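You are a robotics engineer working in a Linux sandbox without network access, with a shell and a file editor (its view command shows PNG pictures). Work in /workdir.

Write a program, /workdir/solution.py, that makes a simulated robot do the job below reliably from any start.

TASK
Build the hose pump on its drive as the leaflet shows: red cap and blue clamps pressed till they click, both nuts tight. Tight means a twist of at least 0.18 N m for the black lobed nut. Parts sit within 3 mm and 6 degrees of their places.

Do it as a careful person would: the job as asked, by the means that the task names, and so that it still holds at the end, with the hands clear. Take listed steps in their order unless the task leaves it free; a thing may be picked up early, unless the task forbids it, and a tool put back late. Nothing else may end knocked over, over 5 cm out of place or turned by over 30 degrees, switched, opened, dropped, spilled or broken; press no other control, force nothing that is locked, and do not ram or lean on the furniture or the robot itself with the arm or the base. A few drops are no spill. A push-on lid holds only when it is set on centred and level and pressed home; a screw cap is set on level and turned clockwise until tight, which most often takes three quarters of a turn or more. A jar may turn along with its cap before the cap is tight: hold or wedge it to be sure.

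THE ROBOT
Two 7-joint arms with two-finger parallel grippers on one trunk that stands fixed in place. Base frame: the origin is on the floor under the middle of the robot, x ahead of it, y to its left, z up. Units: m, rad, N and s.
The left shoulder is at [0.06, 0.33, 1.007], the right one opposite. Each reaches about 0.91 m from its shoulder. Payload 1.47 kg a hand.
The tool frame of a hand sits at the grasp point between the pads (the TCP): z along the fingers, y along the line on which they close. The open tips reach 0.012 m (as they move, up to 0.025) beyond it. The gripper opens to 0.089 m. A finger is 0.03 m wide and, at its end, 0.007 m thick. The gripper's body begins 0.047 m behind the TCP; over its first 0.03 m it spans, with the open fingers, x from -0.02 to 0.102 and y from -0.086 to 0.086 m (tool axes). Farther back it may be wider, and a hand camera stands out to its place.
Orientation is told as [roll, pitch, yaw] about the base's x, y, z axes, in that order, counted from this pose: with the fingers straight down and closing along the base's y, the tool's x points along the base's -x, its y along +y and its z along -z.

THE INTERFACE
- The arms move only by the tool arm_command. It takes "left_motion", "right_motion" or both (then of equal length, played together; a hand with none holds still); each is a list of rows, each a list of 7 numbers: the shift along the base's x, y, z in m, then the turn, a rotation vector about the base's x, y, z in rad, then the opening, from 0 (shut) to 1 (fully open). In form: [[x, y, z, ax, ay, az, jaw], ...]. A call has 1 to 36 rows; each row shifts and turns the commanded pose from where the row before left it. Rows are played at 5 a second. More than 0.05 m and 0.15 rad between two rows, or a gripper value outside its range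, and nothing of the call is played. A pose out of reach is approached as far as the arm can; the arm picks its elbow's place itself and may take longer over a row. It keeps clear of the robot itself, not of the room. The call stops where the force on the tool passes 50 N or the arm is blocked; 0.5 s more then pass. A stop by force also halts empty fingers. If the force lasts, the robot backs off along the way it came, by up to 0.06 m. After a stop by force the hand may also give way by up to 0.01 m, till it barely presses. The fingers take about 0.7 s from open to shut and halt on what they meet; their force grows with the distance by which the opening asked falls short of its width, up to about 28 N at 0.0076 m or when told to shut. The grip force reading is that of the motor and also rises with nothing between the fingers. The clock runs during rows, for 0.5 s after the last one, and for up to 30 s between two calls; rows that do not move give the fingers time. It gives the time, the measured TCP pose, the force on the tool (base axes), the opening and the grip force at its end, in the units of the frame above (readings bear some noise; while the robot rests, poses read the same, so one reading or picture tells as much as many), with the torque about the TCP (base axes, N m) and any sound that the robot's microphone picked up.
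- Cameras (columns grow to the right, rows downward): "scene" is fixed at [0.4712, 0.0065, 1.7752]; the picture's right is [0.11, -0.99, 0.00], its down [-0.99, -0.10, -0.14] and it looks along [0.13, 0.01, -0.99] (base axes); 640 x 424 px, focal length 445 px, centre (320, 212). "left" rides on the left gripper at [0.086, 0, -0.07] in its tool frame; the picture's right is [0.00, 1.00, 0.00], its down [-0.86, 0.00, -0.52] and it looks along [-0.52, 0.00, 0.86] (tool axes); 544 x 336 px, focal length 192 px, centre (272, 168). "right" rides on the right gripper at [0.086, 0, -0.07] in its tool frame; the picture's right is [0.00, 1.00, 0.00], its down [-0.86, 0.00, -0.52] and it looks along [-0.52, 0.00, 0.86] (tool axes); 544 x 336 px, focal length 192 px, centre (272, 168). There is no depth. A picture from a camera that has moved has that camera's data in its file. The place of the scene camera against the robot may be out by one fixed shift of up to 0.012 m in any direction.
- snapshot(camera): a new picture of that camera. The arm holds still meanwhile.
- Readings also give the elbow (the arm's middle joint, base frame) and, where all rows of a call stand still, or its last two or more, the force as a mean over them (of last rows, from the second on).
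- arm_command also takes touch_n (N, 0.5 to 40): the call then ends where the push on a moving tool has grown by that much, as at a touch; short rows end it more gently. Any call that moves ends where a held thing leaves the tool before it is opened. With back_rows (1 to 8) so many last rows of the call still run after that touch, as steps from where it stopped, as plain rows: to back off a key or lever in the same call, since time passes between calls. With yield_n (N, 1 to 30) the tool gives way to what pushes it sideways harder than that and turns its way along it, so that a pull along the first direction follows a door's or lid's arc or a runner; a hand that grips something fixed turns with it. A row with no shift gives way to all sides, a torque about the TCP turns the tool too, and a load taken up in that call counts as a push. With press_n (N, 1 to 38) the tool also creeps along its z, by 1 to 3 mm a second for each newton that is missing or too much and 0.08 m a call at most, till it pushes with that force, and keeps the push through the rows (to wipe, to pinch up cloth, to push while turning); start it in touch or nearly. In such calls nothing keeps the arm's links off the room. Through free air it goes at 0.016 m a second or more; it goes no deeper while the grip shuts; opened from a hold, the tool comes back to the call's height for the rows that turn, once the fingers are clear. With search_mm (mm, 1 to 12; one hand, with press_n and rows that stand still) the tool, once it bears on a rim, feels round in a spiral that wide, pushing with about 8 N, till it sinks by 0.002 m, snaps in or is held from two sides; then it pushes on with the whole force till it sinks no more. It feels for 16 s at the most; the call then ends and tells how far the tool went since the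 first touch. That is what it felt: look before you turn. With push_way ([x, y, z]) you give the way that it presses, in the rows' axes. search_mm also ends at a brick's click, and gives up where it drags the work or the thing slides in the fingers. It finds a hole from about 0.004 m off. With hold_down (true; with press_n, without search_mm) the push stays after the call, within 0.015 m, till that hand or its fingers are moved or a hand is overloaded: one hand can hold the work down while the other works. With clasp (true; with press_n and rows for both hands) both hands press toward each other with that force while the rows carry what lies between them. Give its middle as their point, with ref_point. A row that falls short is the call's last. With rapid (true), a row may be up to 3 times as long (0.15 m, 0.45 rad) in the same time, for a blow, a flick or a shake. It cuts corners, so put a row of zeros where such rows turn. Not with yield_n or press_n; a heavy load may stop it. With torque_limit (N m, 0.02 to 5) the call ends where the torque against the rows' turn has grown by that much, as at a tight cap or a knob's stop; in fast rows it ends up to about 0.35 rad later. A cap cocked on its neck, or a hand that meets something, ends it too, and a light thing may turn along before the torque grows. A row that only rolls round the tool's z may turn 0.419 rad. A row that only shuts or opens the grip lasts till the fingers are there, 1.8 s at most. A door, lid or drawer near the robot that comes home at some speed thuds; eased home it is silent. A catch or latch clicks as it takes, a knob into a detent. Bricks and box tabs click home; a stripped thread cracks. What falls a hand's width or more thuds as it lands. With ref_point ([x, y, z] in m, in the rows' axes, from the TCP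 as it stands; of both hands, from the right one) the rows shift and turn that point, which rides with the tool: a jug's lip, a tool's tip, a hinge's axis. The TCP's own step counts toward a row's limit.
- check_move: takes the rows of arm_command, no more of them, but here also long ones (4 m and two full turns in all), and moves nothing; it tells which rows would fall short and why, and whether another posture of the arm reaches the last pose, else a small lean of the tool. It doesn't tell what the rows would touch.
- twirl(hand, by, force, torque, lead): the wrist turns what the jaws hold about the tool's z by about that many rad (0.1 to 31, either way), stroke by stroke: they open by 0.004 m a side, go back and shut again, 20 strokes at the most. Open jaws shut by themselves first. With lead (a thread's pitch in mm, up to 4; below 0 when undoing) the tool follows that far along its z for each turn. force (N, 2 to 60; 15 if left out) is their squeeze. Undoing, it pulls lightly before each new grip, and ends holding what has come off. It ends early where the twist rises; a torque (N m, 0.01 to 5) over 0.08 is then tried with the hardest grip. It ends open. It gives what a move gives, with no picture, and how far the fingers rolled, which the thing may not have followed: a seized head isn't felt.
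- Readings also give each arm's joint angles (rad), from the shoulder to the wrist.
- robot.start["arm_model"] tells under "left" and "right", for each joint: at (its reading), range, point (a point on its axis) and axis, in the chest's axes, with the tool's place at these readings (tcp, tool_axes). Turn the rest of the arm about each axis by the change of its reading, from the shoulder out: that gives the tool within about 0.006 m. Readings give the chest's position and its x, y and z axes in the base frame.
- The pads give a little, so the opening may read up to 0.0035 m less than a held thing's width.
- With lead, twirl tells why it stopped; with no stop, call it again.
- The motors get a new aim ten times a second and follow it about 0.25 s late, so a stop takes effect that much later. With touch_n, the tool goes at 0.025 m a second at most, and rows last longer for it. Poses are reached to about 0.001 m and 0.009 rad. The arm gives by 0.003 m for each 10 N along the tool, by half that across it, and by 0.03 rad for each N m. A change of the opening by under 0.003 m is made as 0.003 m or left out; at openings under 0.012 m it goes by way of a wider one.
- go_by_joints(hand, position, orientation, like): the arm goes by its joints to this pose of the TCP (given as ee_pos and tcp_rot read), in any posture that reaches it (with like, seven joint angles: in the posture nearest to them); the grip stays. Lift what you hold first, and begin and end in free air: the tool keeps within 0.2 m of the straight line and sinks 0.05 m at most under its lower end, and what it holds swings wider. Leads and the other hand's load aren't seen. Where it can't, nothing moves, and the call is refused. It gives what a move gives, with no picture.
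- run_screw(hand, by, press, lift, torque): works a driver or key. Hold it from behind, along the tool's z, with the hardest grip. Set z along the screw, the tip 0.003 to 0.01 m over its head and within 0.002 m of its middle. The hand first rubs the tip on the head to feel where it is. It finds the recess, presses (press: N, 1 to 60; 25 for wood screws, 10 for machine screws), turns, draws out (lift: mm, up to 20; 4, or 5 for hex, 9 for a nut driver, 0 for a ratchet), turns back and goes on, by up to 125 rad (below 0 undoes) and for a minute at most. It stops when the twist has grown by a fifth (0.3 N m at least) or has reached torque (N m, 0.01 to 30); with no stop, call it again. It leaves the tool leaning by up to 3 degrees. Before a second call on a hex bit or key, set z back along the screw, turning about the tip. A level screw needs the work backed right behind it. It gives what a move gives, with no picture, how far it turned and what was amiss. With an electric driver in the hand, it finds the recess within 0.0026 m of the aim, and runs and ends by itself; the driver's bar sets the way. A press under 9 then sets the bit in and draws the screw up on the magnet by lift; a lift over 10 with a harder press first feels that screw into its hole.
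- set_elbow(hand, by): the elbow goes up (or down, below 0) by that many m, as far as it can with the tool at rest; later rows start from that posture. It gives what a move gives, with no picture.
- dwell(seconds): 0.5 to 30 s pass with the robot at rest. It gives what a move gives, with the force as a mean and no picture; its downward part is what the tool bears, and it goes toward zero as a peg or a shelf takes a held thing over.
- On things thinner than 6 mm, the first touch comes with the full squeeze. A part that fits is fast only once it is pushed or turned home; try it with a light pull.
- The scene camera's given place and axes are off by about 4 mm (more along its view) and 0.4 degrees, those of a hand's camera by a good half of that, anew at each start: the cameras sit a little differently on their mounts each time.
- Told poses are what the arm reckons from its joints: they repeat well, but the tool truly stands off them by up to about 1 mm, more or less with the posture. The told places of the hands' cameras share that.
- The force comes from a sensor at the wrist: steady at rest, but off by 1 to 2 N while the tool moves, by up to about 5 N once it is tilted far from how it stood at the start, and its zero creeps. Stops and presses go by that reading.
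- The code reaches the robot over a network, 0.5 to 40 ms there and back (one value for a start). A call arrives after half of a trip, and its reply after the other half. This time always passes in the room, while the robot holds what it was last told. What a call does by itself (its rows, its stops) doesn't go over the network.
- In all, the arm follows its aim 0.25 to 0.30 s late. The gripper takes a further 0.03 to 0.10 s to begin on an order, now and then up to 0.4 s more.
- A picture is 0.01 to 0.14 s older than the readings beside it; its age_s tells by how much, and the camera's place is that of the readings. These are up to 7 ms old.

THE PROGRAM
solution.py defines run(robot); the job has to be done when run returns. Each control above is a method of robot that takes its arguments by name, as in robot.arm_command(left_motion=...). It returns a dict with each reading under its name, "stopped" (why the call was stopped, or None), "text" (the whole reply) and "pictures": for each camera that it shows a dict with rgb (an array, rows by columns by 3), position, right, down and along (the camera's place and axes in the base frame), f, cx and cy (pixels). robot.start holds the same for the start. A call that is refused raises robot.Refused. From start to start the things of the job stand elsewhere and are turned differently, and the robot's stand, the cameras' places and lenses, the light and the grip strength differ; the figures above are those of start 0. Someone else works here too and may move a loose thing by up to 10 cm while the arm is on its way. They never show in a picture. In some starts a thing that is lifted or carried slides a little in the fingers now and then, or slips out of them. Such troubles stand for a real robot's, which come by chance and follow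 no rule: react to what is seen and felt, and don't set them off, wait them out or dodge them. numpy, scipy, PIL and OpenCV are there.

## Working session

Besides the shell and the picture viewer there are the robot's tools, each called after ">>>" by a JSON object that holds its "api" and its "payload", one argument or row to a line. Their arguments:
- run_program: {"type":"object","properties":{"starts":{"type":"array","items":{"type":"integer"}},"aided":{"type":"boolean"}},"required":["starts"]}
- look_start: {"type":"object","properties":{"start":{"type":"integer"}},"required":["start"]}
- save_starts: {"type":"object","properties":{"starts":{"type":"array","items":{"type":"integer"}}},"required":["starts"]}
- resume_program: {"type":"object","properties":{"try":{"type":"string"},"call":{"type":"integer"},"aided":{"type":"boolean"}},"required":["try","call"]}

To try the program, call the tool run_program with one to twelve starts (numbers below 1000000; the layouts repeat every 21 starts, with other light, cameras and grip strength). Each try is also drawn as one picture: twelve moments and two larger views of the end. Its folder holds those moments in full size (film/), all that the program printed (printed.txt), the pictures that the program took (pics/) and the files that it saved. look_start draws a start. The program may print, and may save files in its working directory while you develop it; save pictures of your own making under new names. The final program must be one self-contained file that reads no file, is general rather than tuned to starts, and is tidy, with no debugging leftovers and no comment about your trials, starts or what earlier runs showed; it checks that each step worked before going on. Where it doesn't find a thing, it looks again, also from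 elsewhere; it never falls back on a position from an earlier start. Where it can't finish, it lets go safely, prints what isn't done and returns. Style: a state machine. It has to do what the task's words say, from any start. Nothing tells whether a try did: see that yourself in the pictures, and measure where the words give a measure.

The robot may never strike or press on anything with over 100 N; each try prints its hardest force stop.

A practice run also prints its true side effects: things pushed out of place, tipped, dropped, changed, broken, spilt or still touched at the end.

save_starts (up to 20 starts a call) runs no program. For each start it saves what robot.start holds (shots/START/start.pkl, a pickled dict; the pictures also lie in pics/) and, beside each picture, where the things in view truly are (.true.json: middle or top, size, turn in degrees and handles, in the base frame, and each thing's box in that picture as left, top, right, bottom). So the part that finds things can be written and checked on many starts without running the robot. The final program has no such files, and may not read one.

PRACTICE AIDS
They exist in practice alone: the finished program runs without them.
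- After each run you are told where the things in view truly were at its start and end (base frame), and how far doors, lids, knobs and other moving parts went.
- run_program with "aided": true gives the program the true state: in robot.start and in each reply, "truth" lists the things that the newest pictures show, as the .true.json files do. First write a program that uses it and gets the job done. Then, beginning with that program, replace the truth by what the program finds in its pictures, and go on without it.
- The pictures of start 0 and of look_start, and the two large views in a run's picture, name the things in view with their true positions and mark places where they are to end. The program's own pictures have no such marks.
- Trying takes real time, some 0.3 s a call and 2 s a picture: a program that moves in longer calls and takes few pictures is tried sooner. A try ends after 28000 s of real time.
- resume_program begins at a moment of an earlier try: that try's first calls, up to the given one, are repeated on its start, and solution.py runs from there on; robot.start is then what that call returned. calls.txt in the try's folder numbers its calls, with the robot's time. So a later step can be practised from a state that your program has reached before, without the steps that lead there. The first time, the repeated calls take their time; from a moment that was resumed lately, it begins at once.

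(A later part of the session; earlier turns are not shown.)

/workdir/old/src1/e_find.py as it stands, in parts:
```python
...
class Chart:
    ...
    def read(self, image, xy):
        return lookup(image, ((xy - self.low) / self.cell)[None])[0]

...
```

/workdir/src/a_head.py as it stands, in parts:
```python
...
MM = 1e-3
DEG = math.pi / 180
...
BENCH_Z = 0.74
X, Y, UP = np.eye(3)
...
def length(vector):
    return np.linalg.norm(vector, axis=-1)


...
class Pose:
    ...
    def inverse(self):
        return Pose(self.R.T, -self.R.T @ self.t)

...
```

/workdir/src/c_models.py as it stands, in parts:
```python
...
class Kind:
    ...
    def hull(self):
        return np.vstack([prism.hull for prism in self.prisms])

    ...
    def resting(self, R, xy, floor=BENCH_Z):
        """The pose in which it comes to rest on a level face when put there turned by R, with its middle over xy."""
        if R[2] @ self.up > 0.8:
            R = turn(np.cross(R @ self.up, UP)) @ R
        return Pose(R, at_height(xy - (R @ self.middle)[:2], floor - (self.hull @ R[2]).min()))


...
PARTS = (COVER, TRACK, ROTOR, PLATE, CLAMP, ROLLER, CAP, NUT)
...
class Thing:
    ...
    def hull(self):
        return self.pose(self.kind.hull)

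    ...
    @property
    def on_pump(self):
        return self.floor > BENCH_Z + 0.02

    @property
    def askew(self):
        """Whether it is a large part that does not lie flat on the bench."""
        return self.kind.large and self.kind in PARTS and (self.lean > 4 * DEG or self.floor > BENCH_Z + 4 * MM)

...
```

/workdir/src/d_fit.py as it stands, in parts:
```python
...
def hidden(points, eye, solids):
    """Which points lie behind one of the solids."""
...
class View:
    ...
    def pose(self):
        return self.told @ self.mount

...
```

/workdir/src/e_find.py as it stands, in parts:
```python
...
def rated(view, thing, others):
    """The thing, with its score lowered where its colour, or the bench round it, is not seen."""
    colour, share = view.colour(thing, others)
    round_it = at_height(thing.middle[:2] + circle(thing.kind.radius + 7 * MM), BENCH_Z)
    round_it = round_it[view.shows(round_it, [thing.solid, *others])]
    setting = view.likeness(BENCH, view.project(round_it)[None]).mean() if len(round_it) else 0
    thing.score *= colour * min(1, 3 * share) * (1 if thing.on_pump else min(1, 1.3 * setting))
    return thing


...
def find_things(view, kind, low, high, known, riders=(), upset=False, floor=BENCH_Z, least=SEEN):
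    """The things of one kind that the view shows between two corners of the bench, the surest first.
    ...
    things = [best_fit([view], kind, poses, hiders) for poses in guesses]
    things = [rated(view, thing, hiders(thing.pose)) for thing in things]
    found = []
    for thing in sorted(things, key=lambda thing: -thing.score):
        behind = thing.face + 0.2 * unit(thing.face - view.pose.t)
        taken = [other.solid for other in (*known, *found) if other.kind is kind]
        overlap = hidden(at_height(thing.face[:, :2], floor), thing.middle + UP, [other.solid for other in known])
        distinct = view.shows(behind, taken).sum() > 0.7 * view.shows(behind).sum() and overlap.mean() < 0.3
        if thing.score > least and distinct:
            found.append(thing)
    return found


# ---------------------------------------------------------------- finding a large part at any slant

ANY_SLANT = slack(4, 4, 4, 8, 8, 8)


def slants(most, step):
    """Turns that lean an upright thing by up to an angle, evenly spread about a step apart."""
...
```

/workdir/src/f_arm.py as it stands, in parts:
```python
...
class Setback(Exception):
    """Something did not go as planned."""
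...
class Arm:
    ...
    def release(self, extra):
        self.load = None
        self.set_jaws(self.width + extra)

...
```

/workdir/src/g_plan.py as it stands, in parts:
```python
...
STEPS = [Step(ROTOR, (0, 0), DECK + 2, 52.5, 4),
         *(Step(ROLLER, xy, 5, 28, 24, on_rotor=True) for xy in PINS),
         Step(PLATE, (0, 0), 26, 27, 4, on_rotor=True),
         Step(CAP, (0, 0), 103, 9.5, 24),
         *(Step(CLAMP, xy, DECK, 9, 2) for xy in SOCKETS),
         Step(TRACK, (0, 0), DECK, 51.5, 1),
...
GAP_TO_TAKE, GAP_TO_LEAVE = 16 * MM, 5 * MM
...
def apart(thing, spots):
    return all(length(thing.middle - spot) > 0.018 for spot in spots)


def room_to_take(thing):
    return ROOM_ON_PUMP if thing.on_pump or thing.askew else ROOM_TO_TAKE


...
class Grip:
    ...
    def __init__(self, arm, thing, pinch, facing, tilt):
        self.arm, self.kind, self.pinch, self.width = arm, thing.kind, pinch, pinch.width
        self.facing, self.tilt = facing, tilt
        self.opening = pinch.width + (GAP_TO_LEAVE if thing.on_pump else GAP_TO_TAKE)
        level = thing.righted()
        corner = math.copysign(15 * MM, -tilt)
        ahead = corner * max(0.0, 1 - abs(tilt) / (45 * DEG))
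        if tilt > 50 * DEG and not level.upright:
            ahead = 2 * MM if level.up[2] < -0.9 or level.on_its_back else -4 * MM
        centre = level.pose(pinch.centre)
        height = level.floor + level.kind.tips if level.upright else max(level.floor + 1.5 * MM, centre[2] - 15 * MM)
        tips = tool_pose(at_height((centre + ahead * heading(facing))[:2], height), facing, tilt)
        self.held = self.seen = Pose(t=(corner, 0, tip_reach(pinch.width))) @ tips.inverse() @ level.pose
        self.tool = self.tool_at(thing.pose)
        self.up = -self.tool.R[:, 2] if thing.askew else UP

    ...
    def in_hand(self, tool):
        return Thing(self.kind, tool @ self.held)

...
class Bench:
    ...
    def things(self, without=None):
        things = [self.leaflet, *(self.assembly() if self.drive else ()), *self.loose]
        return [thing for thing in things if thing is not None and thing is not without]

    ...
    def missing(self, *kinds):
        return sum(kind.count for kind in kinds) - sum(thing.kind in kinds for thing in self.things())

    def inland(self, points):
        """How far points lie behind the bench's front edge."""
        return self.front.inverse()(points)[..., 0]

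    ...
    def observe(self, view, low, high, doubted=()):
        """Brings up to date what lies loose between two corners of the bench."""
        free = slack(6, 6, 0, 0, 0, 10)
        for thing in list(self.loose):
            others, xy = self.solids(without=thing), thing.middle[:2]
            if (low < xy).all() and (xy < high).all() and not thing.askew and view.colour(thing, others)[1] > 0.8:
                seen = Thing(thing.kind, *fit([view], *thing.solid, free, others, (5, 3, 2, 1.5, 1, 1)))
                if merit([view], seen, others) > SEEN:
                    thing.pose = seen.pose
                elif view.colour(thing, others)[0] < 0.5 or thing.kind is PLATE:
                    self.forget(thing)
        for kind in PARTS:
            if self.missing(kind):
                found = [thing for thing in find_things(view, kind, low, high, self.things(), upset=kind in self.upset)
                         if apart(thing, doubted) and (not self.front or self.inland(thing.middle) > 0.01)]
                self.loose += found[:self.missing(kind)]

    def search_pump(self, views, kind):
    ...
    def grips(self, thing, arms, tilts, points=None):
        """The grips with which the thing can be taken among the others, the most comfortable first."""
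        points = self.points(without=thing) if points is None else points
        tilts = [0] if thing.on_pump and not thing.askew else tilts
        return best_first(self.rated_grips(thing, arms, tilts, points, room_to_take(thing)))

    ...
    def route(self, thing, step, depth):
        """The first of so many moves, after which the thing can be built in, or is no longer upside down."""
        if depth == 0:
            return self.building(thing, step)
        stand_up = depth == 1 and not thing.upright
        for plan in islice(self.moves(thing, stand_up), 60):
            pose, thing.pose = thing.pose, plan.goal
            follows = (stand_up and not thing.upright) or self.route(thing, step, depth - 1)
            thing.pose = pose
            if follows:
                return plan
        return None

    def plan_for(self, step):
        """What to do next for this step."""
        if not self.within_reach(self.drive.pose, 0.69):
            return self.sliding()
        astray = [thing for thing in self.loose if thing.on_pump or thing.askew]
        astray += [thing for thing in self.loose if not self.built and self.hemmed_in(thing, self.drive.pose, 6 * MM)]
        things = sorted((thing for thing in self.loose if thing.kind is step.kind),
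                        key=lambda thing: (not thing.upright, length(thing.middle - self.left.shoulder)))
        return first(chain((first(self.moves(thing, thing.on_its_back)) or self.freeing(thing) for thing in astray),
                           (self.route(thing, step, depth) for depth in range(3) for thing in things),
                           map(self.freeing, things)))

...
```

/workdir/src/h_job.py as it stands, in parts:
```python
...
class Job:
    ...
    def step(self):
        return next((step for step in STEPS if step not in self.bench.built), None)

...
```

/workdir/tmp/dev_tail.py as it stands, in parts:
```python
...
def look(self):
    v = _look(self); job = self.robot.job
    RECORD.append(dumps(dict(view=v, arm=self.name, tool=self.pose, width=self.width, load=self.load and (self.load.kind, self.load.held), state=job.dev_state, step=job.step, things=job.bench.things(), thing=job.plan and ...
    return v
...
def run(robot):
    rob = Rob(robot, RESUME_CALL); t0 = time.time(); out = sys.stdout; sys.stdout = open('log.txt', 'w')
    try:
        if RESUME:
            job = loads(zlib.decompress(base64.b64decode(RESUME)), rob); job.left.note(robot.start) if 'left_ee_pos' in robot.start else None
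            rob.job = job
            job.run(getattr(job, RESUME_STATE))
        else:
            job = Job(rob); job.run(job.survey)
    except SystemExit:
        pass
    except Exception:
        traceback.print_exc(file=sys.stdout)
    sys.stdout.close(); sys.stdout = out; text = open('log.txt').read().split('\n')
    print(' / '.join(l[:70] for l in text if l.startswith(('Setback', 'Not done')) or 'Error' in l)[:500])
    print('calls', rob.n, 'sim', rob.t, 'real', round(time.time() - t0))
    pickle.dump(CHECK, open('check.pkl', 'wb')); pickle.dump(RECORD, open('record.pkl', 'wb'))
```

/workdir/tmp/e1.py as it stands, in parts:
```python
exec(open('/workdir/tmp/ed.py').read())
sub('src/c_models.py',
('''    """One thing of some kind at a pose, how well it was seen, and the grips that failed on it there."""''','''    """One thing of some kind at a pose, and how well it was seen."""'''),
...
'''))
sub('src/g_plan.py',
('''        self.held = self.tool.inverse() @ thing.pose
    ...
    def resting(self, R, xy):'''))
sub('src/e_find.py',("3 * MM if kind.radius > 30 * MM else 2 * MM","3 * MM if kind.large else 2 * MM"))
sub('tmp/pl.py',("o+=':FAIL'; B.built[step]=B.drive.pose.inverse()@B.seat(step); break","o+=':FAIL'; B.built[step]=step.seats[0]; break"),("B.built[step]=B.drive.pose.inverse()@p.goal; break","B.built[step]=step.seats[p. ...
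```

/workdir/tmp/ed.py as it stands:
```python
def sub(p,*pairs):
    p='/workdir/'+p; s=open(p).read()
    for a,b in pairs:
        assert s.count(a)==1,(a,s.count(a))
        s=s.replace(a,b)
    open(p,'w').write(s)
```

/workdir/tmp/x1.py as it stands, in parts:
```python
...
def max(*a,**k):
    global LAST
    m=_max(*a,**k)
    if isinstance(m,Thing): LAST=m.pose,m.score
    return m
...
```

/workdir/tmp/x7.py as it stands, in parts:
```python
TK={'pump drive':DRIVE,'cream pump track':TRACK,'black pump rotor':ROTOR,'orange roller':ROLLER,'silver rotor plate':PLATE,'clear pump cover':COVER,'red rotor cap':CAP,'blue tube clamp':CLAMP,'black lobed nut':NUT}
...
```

>>> {"api": "run_program", "payload": {
  "starts": [258,259,260,261,262,263,264,265,266,267,268,269]
}}

```text
start 258: the program ran to its end; ended at 1208 s after 493 calls; force stops 0; side effects: none; picture: runs/051_start258/film.png
truly, at the start (base frame, m): pump drive middle [0.766, 0.235, 0.796], turned -89.0 degrees; cream pump track middle [0.869, 0.464, 0.758], turned -20.0 degrees; black pump rotor middle [0.687, 0.39, 0.756], turned -25.0 degrees; orange roller middle [0.588, 0.104, 0.75], turned -98.0 degrees; orange roller middle [0.571, -0.032, 0.75], turned 55.0 degrees; orange roller middle [0.57, 0.208, 0.75], turned -4.0 degrees; orange roller middle [0.723, 0.058, 0.75], turned 34.0 degrees; silver rotor plate middle [0.581, 0.412, 0.749], turned -172.0 degrees; clear pump cover middle [0.674, -0.099, 0.754], turned -69.0 degrees; blue tube clamp middle [0.574, 0.259, 0.746], turned 180.0 degrees; black lobed nut middle [0.567, -0.154, 0.748], turned 104.0 degrees; blue tube clamp middle [0.784, 0.004, 0.746], turned 103.0 degrees; black lobed nut middle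 [0.637, 0.19, 0.748], turned 137.0 degrees; red rotor cap middle [0.715, 0.114, 0.747], turned -79.0 degrees
truly, at the end (base frame, m): pump drive middle [0.71, 0.249, 0.796], turned -89.0 degrees; cream pump track middle [0.721, 0.249, 0.816], turned -89.0 degrees; clear pump cover middle [0.72, 0.249, 0.848], turned -89.0 degrees; blue tube clamp middle [0.658, 0.218, 0.815], turned -89.0 degrees; black lobed nut middle [0.712, 0.312, 0.848], turned 106.0 degrees; blue tube clamp middle [0.657, 0.278, 0.815], turned 91.0 degrees; black lobed nut middle [0.715, 0.186, 0.848], turned 146.0 degrees

start 259: the program ran to its end; ended at 1404 s after 563 calls; force stops 0; side effects: none; picture: runs/051_start259/film.png
truly, at the start (base frame, m): pump drive middle [0.717, 0.156, 0.796], turned -10.0 degrees; cream pump track middle [0.777, 0.403, 0.758], turned 47.0 degrees; black pump rotor middle [0.549, 0.124, 0.756], turned 31.0 degrees; orange roller middle [0.64, -0.303, 0.75], turned 174.0 degrees; orange roller middle [0.808, -0.021, 0.75], turned -171.0 degrees; orange roller middle [0.604, 0.005, 0.75], turned -140.0 degrees; orange roller middle [0.622, -0.047, 0.75], turned 158.0 degrees; silver rotor plate middle [0.623, 0.342, 0.749], turned -180.0 degrees; clear pump cover middle [0.711, -0.18, 0.754], turned -33.0 degrees; blue tube clamp middle [0.566, -0.255, 0.746], turned -15.0 degrees; black lobed nut middle [0.604, -0.375, 0.748], turned 34.0 degrees; blue tube clamp middle [0.729, -0.023, 0.746], turned -25.0 degrees; black lobed nut middle [0.82, -0.356, 0.748], turned -14.0 degrees; red rotor cap middle [0.539, 0.021, 0.747], turned 107.0 degrees
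truly, at the end (base frame, m): pump drive middle [0.653, 0.181, 0.796], turned -8.0 degrees; cream pump track middle [0.656, 0.192, 0.816], turned -8.0 degrees; black pump rotor middle [0.654, 0.185, 0.816], turned 82.0 degrees; orange roller middle [0.672, 0.161, 0.815], turned -141.0 degrees; silver rotor plate middle [0.654, 0.185, 0.834], turned 82.0 degrees; clear pump cover middle [0.656, 0.193, 0.848], turned -8.0 degrees; blue tube clamp middle [0.616, 0.133, 0.815], turned -8.0 degrees; black lobed nut middle [0.716, 0.176, 0.848], turned 18.0 degrees; blue tube clamp middle [0.676, 0.125, 0.815], turned -8.0 degrees; black lobed nut middle [0.592, 0.194, 0.848], turned 121.0 degrees
Setback: the part slipped out of the fingers.
Setback: the part slipped out of the fingers.

start 260: the program ran to its end; ended at 661 s after 300 calls; force stops 0; side effects: none; picture: runs/051_start260/film.png
truly, at the start (base frame, m): pump drive middle [0.689, 0.232, 0.796], turned -173.0 degrees; cream pump track middle [0.693, 0.512, 0.758], turned -13.0 degrees; black pump rotor middle [0.485, 0.434, 0.756], turned 110.0 degrees; orange roller middle [0.496, -0.077, 0.75], turned -107.0 degrees; orange roller middle [0.584, -0.156, 0.75], turned -1.0 degrees; orange roller middle [0.555, 0.234, 0.75], turned 22.0 degrees; orange roller middle [0.569, 0.371, 0.75], turned 111.0 degrees; silver rotor plate middle [0.551, 0.554, 0.749], turned 87.0 degrees; clear pump cover middle [0.661, -0.021, 0.754], turned -138.0 degrees; blue tube clamp middle [0.48, 0.028, 0.746], turned 163.0 degrees; black lobed nut middle [0.529, -0.018, 0.748], turned -177.0 degrees; blue tube clamp middle [0.791, 0.077, 0.746], turned -12.0 degrees; black lobed nut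 middle [0.569, 0.119, 0.748], turned 19.0 degrees; red rotor cap middle [0.54, 0.277, 0.747], turned -34.0 degrees
truly, at the end (base frame, m): pump drive middle [0.657, 0.253, 0.796], turned -174.0 degrees; cream pump track middle [0.693, 0.512, 0.758], turned -13.0 degrees; black pump rotor middle [0.657, 0.249, 0.816], turned 96.0 degrees; orange roller middle [0.635, 0.267, 0.815], turned -118.0 degrees; orange roller middle [0.604, -0.04, 0.756], turned -5.0 degrees; orange roller middle [0.639, 0.226, 0.815], turned 42.0 degrees; orange roller middle [0.675, 0.271, 0.815], turned 103.0 degrees; silver rotor plate middle [0.551, 0.554, 0.749], turned 87.0 degrees; clear pump cover middle [0.661, -0.021, 0.755], turned -138.0 degrees; blue tube clamp middle [0.48, 0.028, 0.746], turned 163.0 degrees; black lobed nut middle [0.529, -0.018, 0.748], turned -177.0 degrees; blue tube clamp middle [0.791, 0.077, 0.746], turned -12.0 degrees; black lobed nut middle [0.569, 0.119, 0.748], turned 19.0 degrees; red rotor cap middle [0.54, 0.277, 0.747], turned -34.0 degrees
Setback: the part slipped out of the fingers.
Setback: no way is found to fetch the roller.
Setback: no way is found to fetch the roller.
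Setback: no way is found to fetch the roller.
Setback: no way is found to fetch the roller.
Not done: roller, plate, cap, clamp, clamp, track, cover, nut, nut

start 261: the program ran to its end; ended at 1238 s after 494 calls; force stops 0; side effects: none; picture: runs/051_start261/film.png
truly, at the start (base frame, m): pump drive middle [0.672, 0.1, 0.796], turned 179.0 degrees; cream pump track middle [0.77, 0.325, 0.758], turned -68.0 degrees; black pump rotor middle [0.591, 0.26, 0.756], turned -153.0 degrees; orange roller middle [0.539, 0.056, 0.75], turned -117.0 degrees; orange roller middle [0.638, -0.08, 0.75], turned -74.0 degrees; orange roller middle [0.562, -0.165, 0.75], turned 41.0 degrees; orange roller middle [0.835, 0.202, 0.75], turned -131.0 degrees; silver rotor plate middle [0.647, 0.474, 0.749], turned 68.0 degrees; clear pump cover middle [0.742, -0.296, 0.754], turned -115.0 degrees; blue tube clamp middle [0.558, -0.218, 0.746], turned 73.0 degrees; black lobed nut middle [0.553, -0.104, 0.748], turned 167.0 degrees; blue tube clamp middle [0.66, 0.002, 0.746], turned 88.0 degrees; black lobed nut middle [0.637, -0.148, 0.748], turned -113.0 degrees; red rotor cap middle [0.742, -0.068, 0.747], turned -146.0 degrees
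truly, at the end (base frame, m): pump drive middle [0.648, 0.133, 0.796], turned 178.0 degrees; cream pump track middle [0.647, 0.121, 0.816], turned 178.0 degrees; black pump rotor middle [0.648, 0.129, 0.816], turned -91.0 degrees; clear pump cover middle [0.648, 0.121, 0.848], turned 179.0 degrees; blue tube clamp middle [0.679, 0.184, 0.815], turned 178.0 degrees; black lobed nut middle [0.585, 0.13, 0.848], turned 110.0 degrees; blue tube clamp middle [0.619, 0.185, 0.815], turned 178.0 degrees; black lobed nut middle [0.711, 0.127, 0.848], turned -17.0 degrees

start 262: the program ran to its end; ended at 1147 s after 448 calls; force stops 0; side effects: none; picture: runs/051_start262/film.png
truly, at the start (base frame, m): pump drive middle [0.675, 0.185, 0.796], turned 12.0 degrees; cream pump track middle [0.695, 0.382, 0.758], turned 102.0 degrees; black pump rotor middle [0.569, 0.391, 0.756], turned -156.0 degrees; orange roller middle [0.51, -0.006, 0.75], turned -92.0 degrees; orange roller middle [0.455, 0.332, 0.75], turned 170.0 degrees; orange roller middle [0.439, 0.267, 0.75], turned -17.0 degrees; orange roller middle [0.644, -0.221, 0.75], turned -35.0 degrees; silver rotor plate middle [0.601, 0.624, 0.749], turned -47.0 degrees; clear pump cover middle [0.687, -0.035, 0.754], turned 110.0 degrees; blue tube clamp middle [0.54, 0.228, 0.746], turned 140.0 degrees; black lobed nut middle [0.477, -0.079, 0.748], turned 16.0 degrees; blue tube clamp middle [0.46, 0.094, 0.746], turned 91.0 degrees; black lobed nut middle [0.524, 0.136, 0.748], turned -121.0 degrees; red rotor cap middle [0.547, -0.073, 0.747], turned -83.0 degrees
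truly, at the end (base frame, m): pump drive middle [0.674, 0.186, 0.796], turned 12.0 degrees; cream pump track middle [0.672, 0.197, 0.816], turned 11.0 degrees; black pump rotor middle [0.674, 0.19, 0.816], turned -166.0 degrees; orange roller middle [0.659, 0.165, 0.815], turned -4.0 degrees; orange roller middle [0.699, 0.175, 0.815], turned -19.0 degrees; silver rotor plate middle [0.673, 0.19, 0.834], turned -76.0 degrees; clear pump cover middle [0.673, 0.197, 0.848], turned 12.0 degrees; blue tube clamp middle [0.656, 0.129, 0.815], turned 12.0 degrees; black lobed nut middle [0.612, 0.177, 0.848], turned -25.0 degrees; blue tube clamp middle [0.714, 0.141, 0.815], turned -168.0 degrees; black lobed nut middle [0.735, 0.202, 0.848], turned -170.0 degrees

start 263: the program ran to its end; ended at 1148 s after 481 calls; force stops 0; side effects: none; picture: runs/051_start263/film.png
truly, at the start (base frame, m): pump drive middle [0.722, 0.195, 0.796], turned -174.0 degrees; cream pump track middle [0.784, 0.449, 0.758], turned 67.0 degrees; black pump rotor middle [0.559, 0.52, 0.756], turned -159.0 degrees; orange roller middle [0.445, 0.281, 0.75], turned -126.0 degrees; orange roller middle [0.551, -0.151, 0.75], turned 154.0 degrees; orange roller middle [0.514, 0.214, 0.75], turned -23.0 degrees; orange roller middle [0.631, 0.07, 0.75], turned 19.0 degrees; silver rotor plate middle [0.523, 0.336, 0.749], turned -74.0 degrees; clear pump cover middle [0.64, -0.022, 0.754], turned -173.0 degrees; blue tube clamp middle [0.545, 0.112, 0.746], turned 63.0 degrees; black lobed nut middle [0.664, -0.124, 0.748], turned 64.0 degrees; blue tube clamp middle [0.541, -0.208, 0.746], turned -20.0 degrees; black lobed nut middle [0.621, -0.24, 0.748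], turned 16.0 degrees; red rotor cap middle [0.712, -0.179, 0.747], turned -13.0 degrees
truly, at the end (base frame, m): pump drive middle [0.66, 0.215, 0.796], turned -175.0 degrees; cream pump track middle [0.662, 0.204, 0.816], turned -175.0 degrees; black pump rotor middle [0.66, 0.211, 0.816], turned -175.0 degrees; clear pump cover middle [0.662, 0.204, 0.848], turned -175.0 degrees; blue tube clamp middle [0.686, 0.27, 0.815], turned -175.0 degrees; black lobed nut middle [0.598, 0.206, 0.848], turned 8.0 degrees; blue tube clamp middle [0.626, 0.264, 0.815], turned 5.0 degrees; black lobed nut middle [0.723, 0.217, 0.848], turned 119.0 degrees

start 264: the program ran to its end; ended at 1195 s after 483 calls; force stops 0; side effects: none; picture: runs/051_start264/film.png
truly, at the start (base frame, m): pump drive middle [0.726, 0.131, 0.796], turned 152.0 degrees; cream pump track middle [0.654, 0.464, 0.758], turned -72.0 degrees; black pump rotor middle [0.496, 0.391, 0.756], turned -39.0 degrees; orange roller middle [0.613, 0.262, 0.75], turned -179.0 degrees; orange roller middle [0.545, 0.268, 0.75], turned -21.0 degrees; orange roller middle [0.677, 0.275, 0.75], turned 98.0 degrees; orange roller middle [0.496, 0.283, 0.75], turned 66.0 degrees; silver rotor plate middle [0.497, 0.513, 0.749], turned 86.0 degrees; clear pump cover middle [0.801, -0.121, 0.754], turned -47.0 degrees; blue tube clamp middle [0.538, 0.153, 0.746], turned -50.0 degrees; black lobed nut middle [0.469, 0.133, 0.748], turned 103.0 degrees; blue tube clamp middle [0.589, 0.103, 0.746], turned 1.0 degrees; black lobed nut middle [0.598, -0.27, 0.748], turned 137.0 degrees; red rotor cap middle [0.475, -0.037, 0.747], turned 154.0 degrees
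truly, at the end (base frame, m): pump drive middle [0.654, 0.13, 0.796], turned 154.0 degrees; cream pump track middle [0.649, 0.12, 0.816], turned 153.0 degrees; black pump rotor middle [0.652, 0.127, 0.816], turned -26.0 degrees; clear pump cover middle [0.649, 0.12, 0.848], turned 153.0 degrees; blue tube clamp middle [0.65, 0.19, 0.815], turned 154.0 degrees; black lobed nut middle [0.596, 0.155, 0.848], turned 171.0 degrees; blue tube clamp middle [0.704, 0.164, 0.815], turned -26.0 degrees; black lobed nut middle [0.708, 0.099, 0.848], turned -143.0 degrees

start 265: the program ran to its end; ended at 1494 s after 626 calls; force stops 0; side effects: none; picture: runs/051_start265/film.png
truly, at the start (base frame, m): pump drive middle [0.834, 0.061, 0.796], turned -9.0 degrees; cream pump track middle [0.766, 0.33, 0.758], turned -27.0 degrees; black pump rotor middle [0.597, 0.293, 0.756], turned 53.0 degrees; orange roller middle [0.741, 0.172, 0.75], turned -93.0 degrees; orange roller middle [0.672, 0.12, 0.75], turned 110.0 degrees; orange roller middle [0.645, -0.207, 0.75], turned -162.0 degrees; orange roller middle [0.735, -0.343, 0.75], turned 114.0 degrees; silver rotor plate middle [0.664, 0.478, 0.749], turned 93.0 degrees; clear pump cover middle [0.84, -0.147, 0.754], turned -142.0 degrees; blue tube clamp middle [0.671, -0.029, 0.746], turned -66.0 degrees; black lobed nut middle [0.672, -0.327, 0.748], turned 151.0 degrees; blue tube clamp middle [0.605, 0.147, 0.746], turned -171.0 degrees; black lobed nut middle [0.729, -0.27, 0.748], turned 175.0 degrees; red rotor cap middle [0.654, -0.08, 0.747], turned 129.0 degrees
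truly, at the end (base frame, m): pump drive middle [0.643, 0.12, 0.796], turned -6.0 degrees; cream pump track middle [0.644, 0.131, 0.816], turned -6.0 degrees; black pump rotor middle [0.643, 0.124, 0.816], turned -8.0 degrees; orange roller middle [0.661, 0.101, 0.815], turned 105.0 degrees; silver rotor plate middle [0.643, 0.124, 0.834], turned 82.0 degrees; clear pump cover middle [0.644, 0.131, 0.848], turned -6.0 degrees; blue tube clamp middle [0.608, 0.071, 0.815], turned 175.0 degrees; black lobed nut middle [0.706, 0.118, 0.848], turned 118.0 degrees; blue tube clamp middle [0.668, 0.065, 0.815], turned 174.0 degrees; black lobed nut middle [0.58, 0.13, 0.848], turned -83.0 degrees
Setback: the left arm was stopped: out of reach.

start 266: the program ran to its end; ended at 1193 s after 469 calls; force stops 0; side effects: none; picture: runs/051_start266/film.png
truly, at the start (base frame, m): pump drive middle [0.682, 0.3, 0.796], turned 113.0 degrees; cream pump track middle [0.89, 0.378, 0.758], turned 106.0 degrees; black pump rotor middle [0.75, 0.456, 0.756], turned -176.0 degrees; orange roller middle [0.641, -0.08, 0.75], turned -11.0 degrees; orange roller middle [0.668, 0.104, 0.75], turned -163.0 degrees; orange roller middle [0.554, 0.296, 0.75], turned -124.0 degrees; orange roller middle [0.732, -0.111, 0.75], turned 49.0 degrees; silver rotor plate middle [0.646, 0.481, 0.749], turned 92.0 degrees; clear pump cover middle [0.827, -0.022, 0.754], turned 174.0 degrees; blue tube clamp middle [0.674, 0.05, 0.746], turned -25.0 degrees; black lobed nut middle [0.674, -0.013, 0.748], turned 142.0 degrees; blue tube clamp middle [0.625, -0.131, 0.746], turned 69.0 degrees; black lobed nut middle [0.557, 0.182, 0.748], turned -2.0 degrees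; red rotor cap middle [0.603, 0.172, 0.747], turned -84.0 degrees
truly, at the end (base frame, m): pump drive middle [0.68, 0.298, 0.796], turned 112.0 degrees; cream pump track middle [0.669, 0.294, 0.816], turned 112.0 degrees; black pump rotor middle [0.677, 0.297, 0.816], turned -159.0 degrees; clear pump cover middle [0.67, 0.293, 0.848], turned 112.0 degrees; blue tube clamp middle [0.717, 0.345, 0.815], turned 112.0 degrees; black lobed nut middle [0.7, 0.238, 0.848], turned 137.0 degrees; blue tube clamp middle [0.74, 0.29, 0.815], turned 112.0 degrees; black lobed nut middle [0.653, 0.355, 0.848], turned 13.0 degrees
Setback: the fingers missed the track.

start 267: the program ran to its end; ended at 1217 s after 494 calls; force stops 0; side effects: none; picture: runs/051_start267/film.png
truly, at the start (base frame, m): pump drive middle [0.701, 0.22, 0.796], turned -90.0 degrees; cream pump track middle [0.785, 0.445, 0.758], turned 4.0 degrees; black pump rotor middle [0.562, 0.332, 0.756], turned -1.0 degrees; orange roller middle [0.812, 0.225, 0.75], turned 175.0 degrees; orange roller middle [0.631, -0.191, 0.75], turned -156.0 degrees; orange roller middle [0.532, -0.095, 0.75], turned 2.0 degrees; orange roller middle [0.564, 0.218, 0.75], turned -23.0 degrees; silver rotor plate middle [0.635, 0.51, 0.749], turned 75.0 degrees; clear pump cover middle [0.776, -0.009, 0.754], turned 151.0 degrees; blue tube clamp middle [0.557, 0.061, 0.746], turned 152.0 degrees; black lobed nut middle [0.526, -0.044, 0.748], turned -176.0 degrees; blue tube clamp middle [0.585, -0.07, 0.746], turned 142.0 degrees; black lobed nut middle [0.7, 0.105, 0.748], turned 43.0 degrees; red rotor cap middle [0.527, 0.176, 0.747], turned -87.0 degrees
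truly, at the end (base frame, m): pump drive middle [0.701, 0.22, 0.796], turned -90.0 degrees; cream pump track middle [0.712, 0.22, 0.816], turned -90.0 degrees; clear pump cover middle [0.713, 0.221, 0.848], turned -90.0 degrees; blue tube clamp middle [0.649, 0.19, 0.815], turned -90.0 degrees; black lobed nut middle [0.705, 0.157, 0.848], turned -159.0 degrees; blue tube clamp middle [0.649, 0.25, 0.815], turned 90.0 degrees; black lobed nut middle [0.704, 0.283, 0.848], turned -66.0 degrees
Setback: the fingers missed the roller.

start 268: the program ran to its end; ended at 1312 s after 530 calls; force stops 0; side effects: none; picture: runs/051_start268/film.png
truly, at the start (base frame, m): pump drive middle [0.714, 0.028, 0.796], turned -5.0 degrees; cream pump track middle [0.701, 0.22, 0.758], turned 157.0 degrees; black pump rotor middle [0.477, 0.265, 0.756], turned -120.0 degrees; orange roller middle [0.577, 0.191, 0.75], turned 120.0 degrees; orange roller middle [0.57, 0.128, 0.75], turned -10.0 degrees; orange roller middle [0.541, 0.011, 0.75], turned 52.0 degrees; orange roller middle [0.591, -0.346, 0.75], turned 89.0 degrees; silver rotor plate middle [0.534, 0.42, 0.749], turned -135.0 degrees; clear pump cover middle [0.79, -0.129, 0.754], turned 161.0 degrees; blue tube clamp middle [0.637, -0.244, 0.746], turned -88.0 degrees; black lobed nut middle [0.485, 0.073, 0.748], turned 51.0 degrees; blue tube clamp middle [0.673, -0.349, 0.746], turned 62.0 degrees; black lobed nut middle [0.727, -0.246, 0.748], turned -68.0 degrees; red rotor cap middle [0.491, -0.305, 0.747], turned -27.0 degrees
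truly, at the end (base frame, m): pump drive middle [0.616, 0.037, 0.796], turned -3.0 degrees; cream pump track middle [0.616, 0.049, 0.816], turned -3.0 degrees; black pump rotor middle [0.616, 0.041, 0.816], turned -98.0 degrees; orange roller middle [0.633, 0.019, 0.815], turned -18.0 degrees; orange roller middle [0.593, 0.024, 0.815], turned 119.0 degrees; silver rotor plate middle [0.616, 0.042, 0.834], turned 171.0 degrees; clear pump cover middle [0.617, 0.049, 0.848], turned -3.0 degrees; blue tube clamp middle [0.643, -0.016, 0.815], turned 177.0 degrees; black lobed nut middle [0.679, 0.038, 0.848], turned 121.0 degrees; blue tube clamp middle [0.583, -0.013, 0.815], turned -3.0 degrees; black lobed nut middle [0.553, 0.045, 0.848], turned -103.0 degrees

start 269: the program ran to its end; ended at 1127 s after 457 calls; force stops 0; side effects: none; picture: runs/051_start269/film.png
truly, at the start (base frame, m): pump drive middle [0.687, 0.193, 0.796], turned 165.0 degrees; cream pump track middle [0.781, 0.417, 0.758], turned -127.0 degrees; black pump rotor middle [0.49, 0.236, 0.756], turned -151.0 degrees; orange roller middle [0.637, 0.008, 0.75], turned 143.0 degrees; orange roller middle [0.561, 0.153, 0.75], turned 95.0 degrees; orange roller middle [0.453, -0.085, 0.75], turned 66.0 degrees; orange roller middle [0.489, -0.217, 0.75], turned 12.0 degrees; silver rotor plate middle [0.588, 0.464, 0.749], turned 120.0 degrees; clear pump cover middle [0.775, -0.181, 0.754], turned 94.0 degrees; blue tube clamp middle [0.655, -0.087, 0.746], turned 84.0 degrees; black lobed nut middle [0.461, 0.073, 0.748], turned 178.0 degrees; blue tube clamp middle [0.614, 0.069, 0.746], turned -34.0 degrees; black lobed nut middle [0.582, -0.176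, 0.748], turned -111.0 degrees; red rotor cap middle [0.806, 0.073, 0.747], turned 78.0 degrees
truly, at the end (base frame, m): pump drive middle [0.664, 0.222, 0.796], turned 164.0 degrees; cream pump track middle [0.661, 0.211, 0.816], turned 164.0 degrees; black pump rotor middle [0.663, 0.218, 0.816], turned 162.0 degrees; clear pump cover middle [0.661, 0.211, 0.848], turned 164.0 degrees; blue tube clamp middle [0.707, 0.264, 0.815], turned -16.0 degrees; black lobed nut middle [0.602, 0.236, 0.848], turned -103.0 degrees; blue tube clamp middle [0.649, 0.28, 0.815], turned 164.0 degrees; black lobed nut middle [0.723, 0.201, 0.848], turned -30.0 degrees
```

```bash
cd /workdir && cmp solution.py tmp/final_051.py && ls runs/051_start260 runs/051_start260/film && cat tmp/pics.py && tail -5 runs/051_start260/calls.txt && grep -n -i -E "left the tool|out of reach" runs/051_start260/calls.txt runs/051_start265/calls.txt | cut -c1-220; ls runs/051_start260/pics | tail -60 | tr '\n' ' '
```

```text
runs/051_start260:
calls.txt
film
film.png
pics
printed.txt
solution.py

runs/051_start260/film:
00_0s.png
01_33s.png
02_71s.png
03_99s.png
04_123s.png
05_162s.png
06_224s.png
07_284s.png
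08_358s.png
09_436s.png
10_565s.png
11_661s.png
exec(open('/workdir/tmp/lib.py').read())
d=glob.glob(f'/workdir/runs/{int(sys.argv[1]):03d}_start{sys.argv[2]}')[0]+'/pics/'
ims=[]
for n in sys.argv[4:]:
    f=glob.glob(d+f'{int(n):03d}_*.png')[0]
    im=np.array(Image.open(f).convert('RGB')); im=cv2.resize(im,(544,336),interpolation=cv2.INTER_AREA); cv2.putText(im,f.split('/')[-1][:-4],(4,14),0,0.5,(255,255,0),1); ims.append(im)
    p=json.load(open(f[:-3]+'json'))
    if 'scene' not in f:
        t=told_of(p)@HAND_CAMERA.inverse(); print(n,np.round(t.t*1000,1),'facing',round(facing_of(t)/DEG),'tilt',round(180-t.lean/DEG))
grid(ims,int(sys.argv[3]))
296 648.7 s arm_command
297 648.7 s snapshot
298 653.1 s arm_command
299 657.3 s arm_command
300 660.9 s go_by_joints
271_left.json 271_left.png 273_left.json 273_left.png 276_left.json 276_left.png 278_left.json 278_left.png 280_left.json 280_left.png 282_left.json 282_left.png 284_left.json 284_left.png 286_left.json 286_left.png 291_right.json 291_right.png 293_right.json 293_right.png 295_right.json 295_right.png 297_right.json 297_right.png 299_right.json 299_right.png 301_right.json 301_right.png 306_scene.json 306_scene.png 308_left.json 308_left.png 310_left.json 310_left.png 312_left.json 312_left.png 315_left.json 315_left.png 317_left.json 317_left.png 319_left.json 319_left.png 321_left.json 321_left.png 323_left.json 323_left.png 325_left.json 325_left.png 329_right.json 329_right.png 332_right.json 332_right.png 334_right.json 334_right.png 336_right.json 336_right.png 338_right.json 338_right.png 340_right.json 340_right.png 
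```

View /workdir/runs/051_start260/film.png

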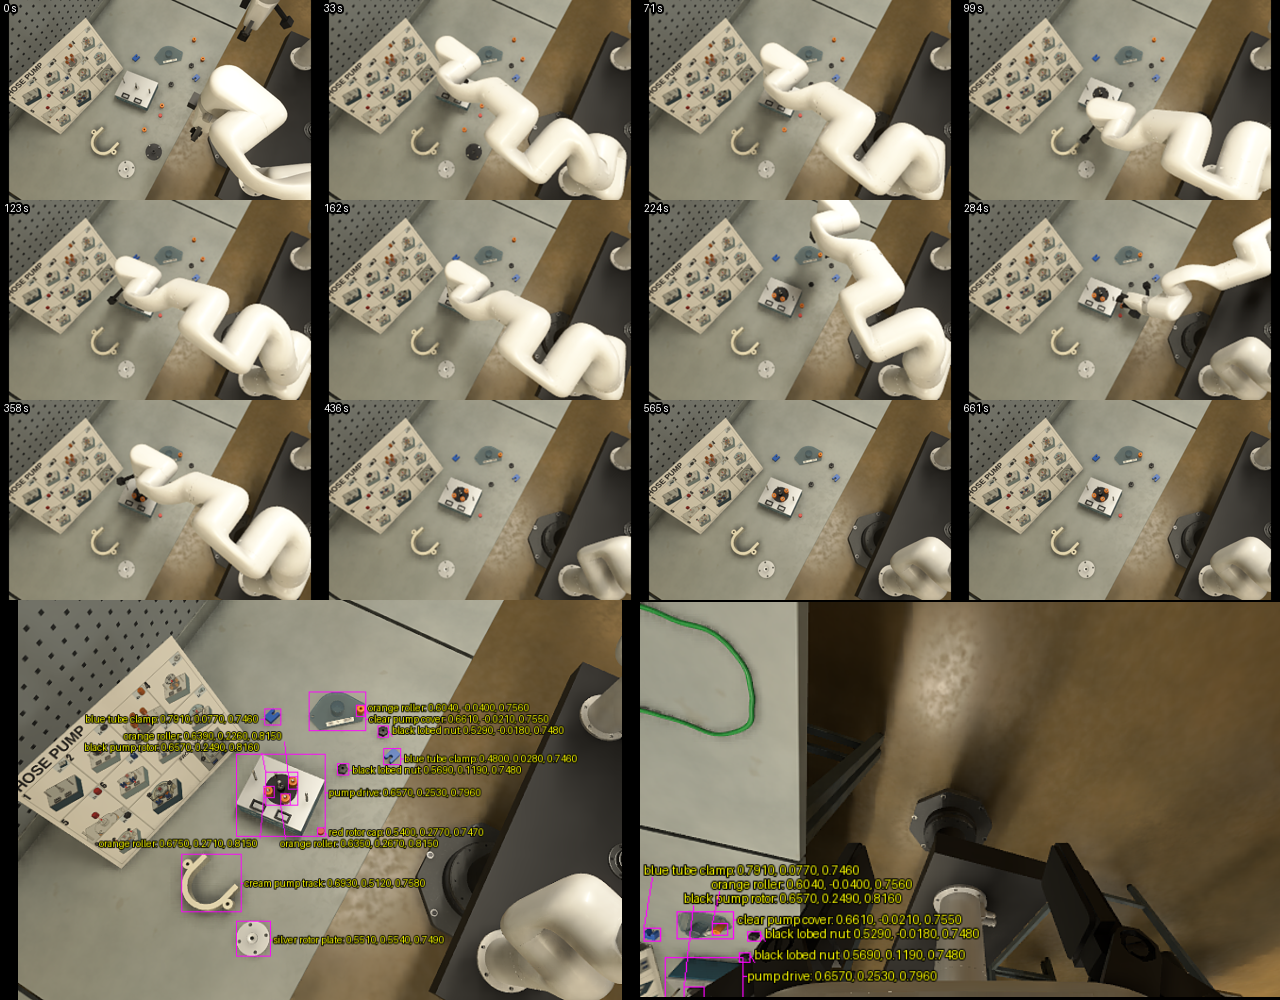

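```bash
cd /workdir && grep -n "on_pump\|ON_PUMP" src/*.py | cut -c1-170 && python - <<'E'
exec(open('tmp/ed.py').read())
sub('src/c_models.py',
('''    def on_pump(self):
        return self.floor > BENCH_Z + 0.02
''','''    def raised(self):
        """Whether it lies on something else than the bench."""
        return self.floor > BENCH_Z + 3.5 * MM
'''),
("(self.lean > 4 * DEG or self.floor > BENCH_Z + 4 * MM)","(self.lean > 4 * DEG or self.raised)"))
sub('src/e_find.py',
("(1 if thing.on_pump else","(1 if thing.raised else"),
('''        if thing.score > least and distinct:
            found.append(thing)
    return found
''','''        if thing.score > least and distinct:
            found.append(thing)
    return found


def find_on(view, kind, base, known):
    """The small things of one kind that have fallen onto a large part that lies on the bench."""
    xy, top = base.hull[:, :2], BENCH_Z + base.kind.prisms[0].z1
    return [thing for thing in find_things(view, kind, xy.min(0), xy.max(0), known, upset=True, floor=top)
            if hidden(thing.face, thing.middle - UP, [base.solid]).mean() > 0.2]
'''))
sub('src/g_plan.py',
("ROOM_ON_PUMP if thing.on_pump or thing.askew","ROOM_ON_PUMP if thing.raised or thing.askew"),
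("(GAP_TO_LEAVE if thing.on_pump else","(GAP_TO_LEAVE if thing.raised else"),
("        tilts = [0] if thing.on_pump and not thing.askew else tilts\n","        tilts = [0] if thing.floor > BENCH_Z + 0.02 and not thing.askew else tilts\n"),
("if thing.on_pump or thing.askew]","if thing.raised or thing.askew]"),
("            pose, thing.pose = thing.pose, plan.goal\n","            pose, thing.pose = thing.pose, thing.kind.resting(plan.goal.R, plan.goal(thing.kind.middle)[:2])\n"),
('''        for kind in PARTS:
            if self.missing(kind):
                found = [thing for thing in find_things(view, kind, low, high, self.things(), upset=kind in self.upset)
                         if apart(thing, doubted) and (not self.front or self.inland(thing.middle) > 0.01)]
                self.loose += found[:self.missing(kind)]
''','''        for kind in filter(self.missing, PARTS):
            self.take_in(find_things(view, kind, low, high, self.things(), upset=kind in self.upset), doubted)
        for kind, base in product(PARTS, self.loose):
            if kind in self.upset and self.missing(kind) and base.kind.large and not kind.large:
                self.take_in(find_on(view, kind, base, self.things()), doubted)

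    def take_in(self, found, doubted):
        """Adds things to the list, as long as some of their kind are missing."""
        for thing in found:
            on_bench = not self.front or self.inland(thing.middle) > 0.01
            if self.missing(thing.kind) and on_bench and apart(thing, doubted):
                self.loose.append(thing)
'''))
E
grep -n "on_pump" src/*.py tmp/x1.py; python tmp/build.py --extra tmp/x1.py --stop "job.tries>20 or len(job.bench.built)>4"
```

```text
src/c_models.py:132:    def on_pump(self):
src/e_find.py:3:SEEN, SEEN_ON_PUMP = 0.38, 0.55
src/e_find.py:96:    thing.score *= colour * min(1, 3 * share) * (1 if thing.on_pump else min(1, 1.3 * setting))
src/g_plan.py:28:ROOM_TO_TAKE, ROOM_ON_PUMP = 4 * MM, 0.8 * MM
src/g_plan.py:39:    return ROOM_ON_PUMP if thing.on_pump or thing.askew else ROOM_TO_TAKE
src/g_plan.py:59:        self.opening = pinch.width + (GAP_TO_LEAVE if thing.on_pump else GAP_TO_TAKE)
src/g_plan.py:208:        self.loose += best_first(pair for pair in merits if pair[0] > SEEN_ON_PUMP)[:1]
src/g_plan.py:214:        if merit(views, thing, others) > SEEN_ON_PUMP and evidence(views, thing, others) > 0:
src/g_plan.py:274:        tilts = [0] if thing.on_pump and not thing.askew else tilts
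src/g_plan.py:288:                ease = self.ease(self.left, tool, grip.width + GAP_TO_LEAVE, points, ROOM_ON_PUMP, step.entry + 0.01)
src/g_plan.py:359:        astray = [thing for thing in self.loose if thing.on_pump or thing.askew]
2189 lines
```

>>> {"api": "run_program", "payload": {
  "starts": [260],
  "aided": true
}}

```text
start 260: the program ran to its end; ended at 316 s after 167 calls; force stops 0; side effects: none; picture: runs/052_start260/film.png
truly, at the start (base frame, m): pump drive middle [0.689, 0.232, 0.796], turned -173.0 degrees; cream pump track middle [0.693, 0.512, 0.758], turned -13.0 degrees; black pump rotor middle [0.485, 0.434, 0.756], turned 110.0 degrees; orange roller middle [0.496, -0.077, 0.75], turned -107.0 degrees; orange roller middle [0.584, -0.156, 0.75], turned -1.0 degrees; orange roller middle [0.555, 0.234, 0.75], turned 22.0 degrees; orange roller middle [0.569, 0.371, 0.75], turned 111.0 degrees; silver rotor plate middle [0.551, 0.554, 0.749], turned 87.0 degrees; clear pump cover middle [0.661, -0.021, 0.754], turned -138.0 degrees; blue tube clamp middle [0.48, 0.028, 0.746], turned 163.0 degrees; black lobed nut middle [0.529, -0.018, 0.748], turned -177.0 degrees; blue tube clamp middle [0.791, 0.077, 0.746], turned -12.0 degrees; black lobed nut middle [0.569, 0.119, 0.748], turned 19.0 degrees; red rotor cap middle [0.54, 0.277, 0.747], turned -34.0 degrees
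truly, at the end (base frame, m): pump drive middle [0.657, 0.253, 0.796], turned -174.0 degrees; cream pump track middle [0.693, 0.512, 0.758], turned -13.0 degrees; black pump rotor middle [0.657, 0.249, 0.816], turned 97.0 degrees; orange roller middle [0.635, 0.266, 0.815], turned -116.0 degrees; orange roller middle [0.639, 0.226, 0.815], turned 77.0 degrees; orange roller middle [0.68, 0.231, 0.815], turned -2.0 degrees; orange roller middle [0.675, 0.271, 0.815], turned 174.0 degrees; silver rotor plate middle [0.551, 0.554, 0.749], turned 87.0 degrees; clear pump cover middle [0.661, -0.021, 0.754], turned -138.0 degrees; blue tube clamp middle [0.48, 0.028, 0.746], turned 163.0 degrees; black lobed nut middle [0.529, -0.018, 0.748], turned -177.0 degrees; blue tube clamp middle [0.791, 0.077, 0.746], turned -12.0 degrees; black lobed nut middle [0.569, 0.119, 0.748], turned 19.0 degrees; red rotor cap middle [0.54, 0.277, 0.747], turned -34.0 degrees; pump leaflet middle [0.945, 0.348, 0.873], turned -100.0 degrees

calls 167 sim 315.5 real 249
```

```bash
cd /workdir && cat > tmp/drops7.py <<'E'

# practice only: lets go of the small parts on the way, to exercise the recovery
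import random
DROPS={}
def drop_plan(job):
    if not DROPS:
        rng=random.Random(13+int(job.robot.start['left_ee_pos'][0]*1e4)+int(job.robot.start['right_ee_pos'][1]*1e4))
        for i in (1,2,3,4,6,7,8,11,12): DROPS[i]=rng.randrange(15,95)
        DROPS[-1]=None; print('DROPS',DROPS)
    return job.step and job.plan.thing.kind is job.step.kind and DROPS.get(STEPS.index(job.step))
def let_go(job,how):
    arm=job.plan.grip.arm; kind=job.plan.thing.kind; DROPS[STEPS.index(job.step)]=None
    arm.release(8*MM); job.robot.dwell(seconds=2); arm.look()
    known=[t.middle for t in job.bench.things() if t.kind is kind]
    fell=[(t['centre'],np.round(job.bench.drive.pose.inverse()(t['centre'])*1000),t['tilt']) for t in job.robot.truth or [] if TK.get(t['name']) is kind and all(length(m-t['centre'])>.012 for m in known)]
    print('      fell',kind.name,how,fell)
    raise Setback(f'let go {kind.name[:3]}')
_fo=Arm.follow
def fo(self,poses):
    job=self.robot.job; how=self.load and len(poses)>9 and job.dev_state in ('align','set_down') and drop_plan(job)
    if how:
        n=max(2,len(poses)*how//100)
        over=[(length((self.load.in_hand(p).middle-b.middle)[:2])/b.kind.radius,i) for i,p in enumerate(poses) for b in job.bench.loose if b.kind.large and i>2]
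        if over and min(over)[0]<0.7: n=min(over)[1]+1; how='over'
        _fo(self,poses[:n]); let_go(job,how)
    _fo(self,poses)
Arm.follow=fo
E
cat tmp/x1.py tmp/drops7.py > tmp/x7.py && sed -i "s/print(' \/ '.join(l\[:70\] for l in text if l.startswith(('Setback', 'Not done')) or 'Error' in l)\[:500\])/print(' \/ '.join(l[9:60] for l in text if (l.startswith(('Setback', 'Not done')) and 'let go' not in l) or 'Error' in l)[:300])/" tmp/dev_tail.py && python tmp/build.py --extra tmp/x7.py --stop "job.tries>25"
```

```text
2216 lines
```

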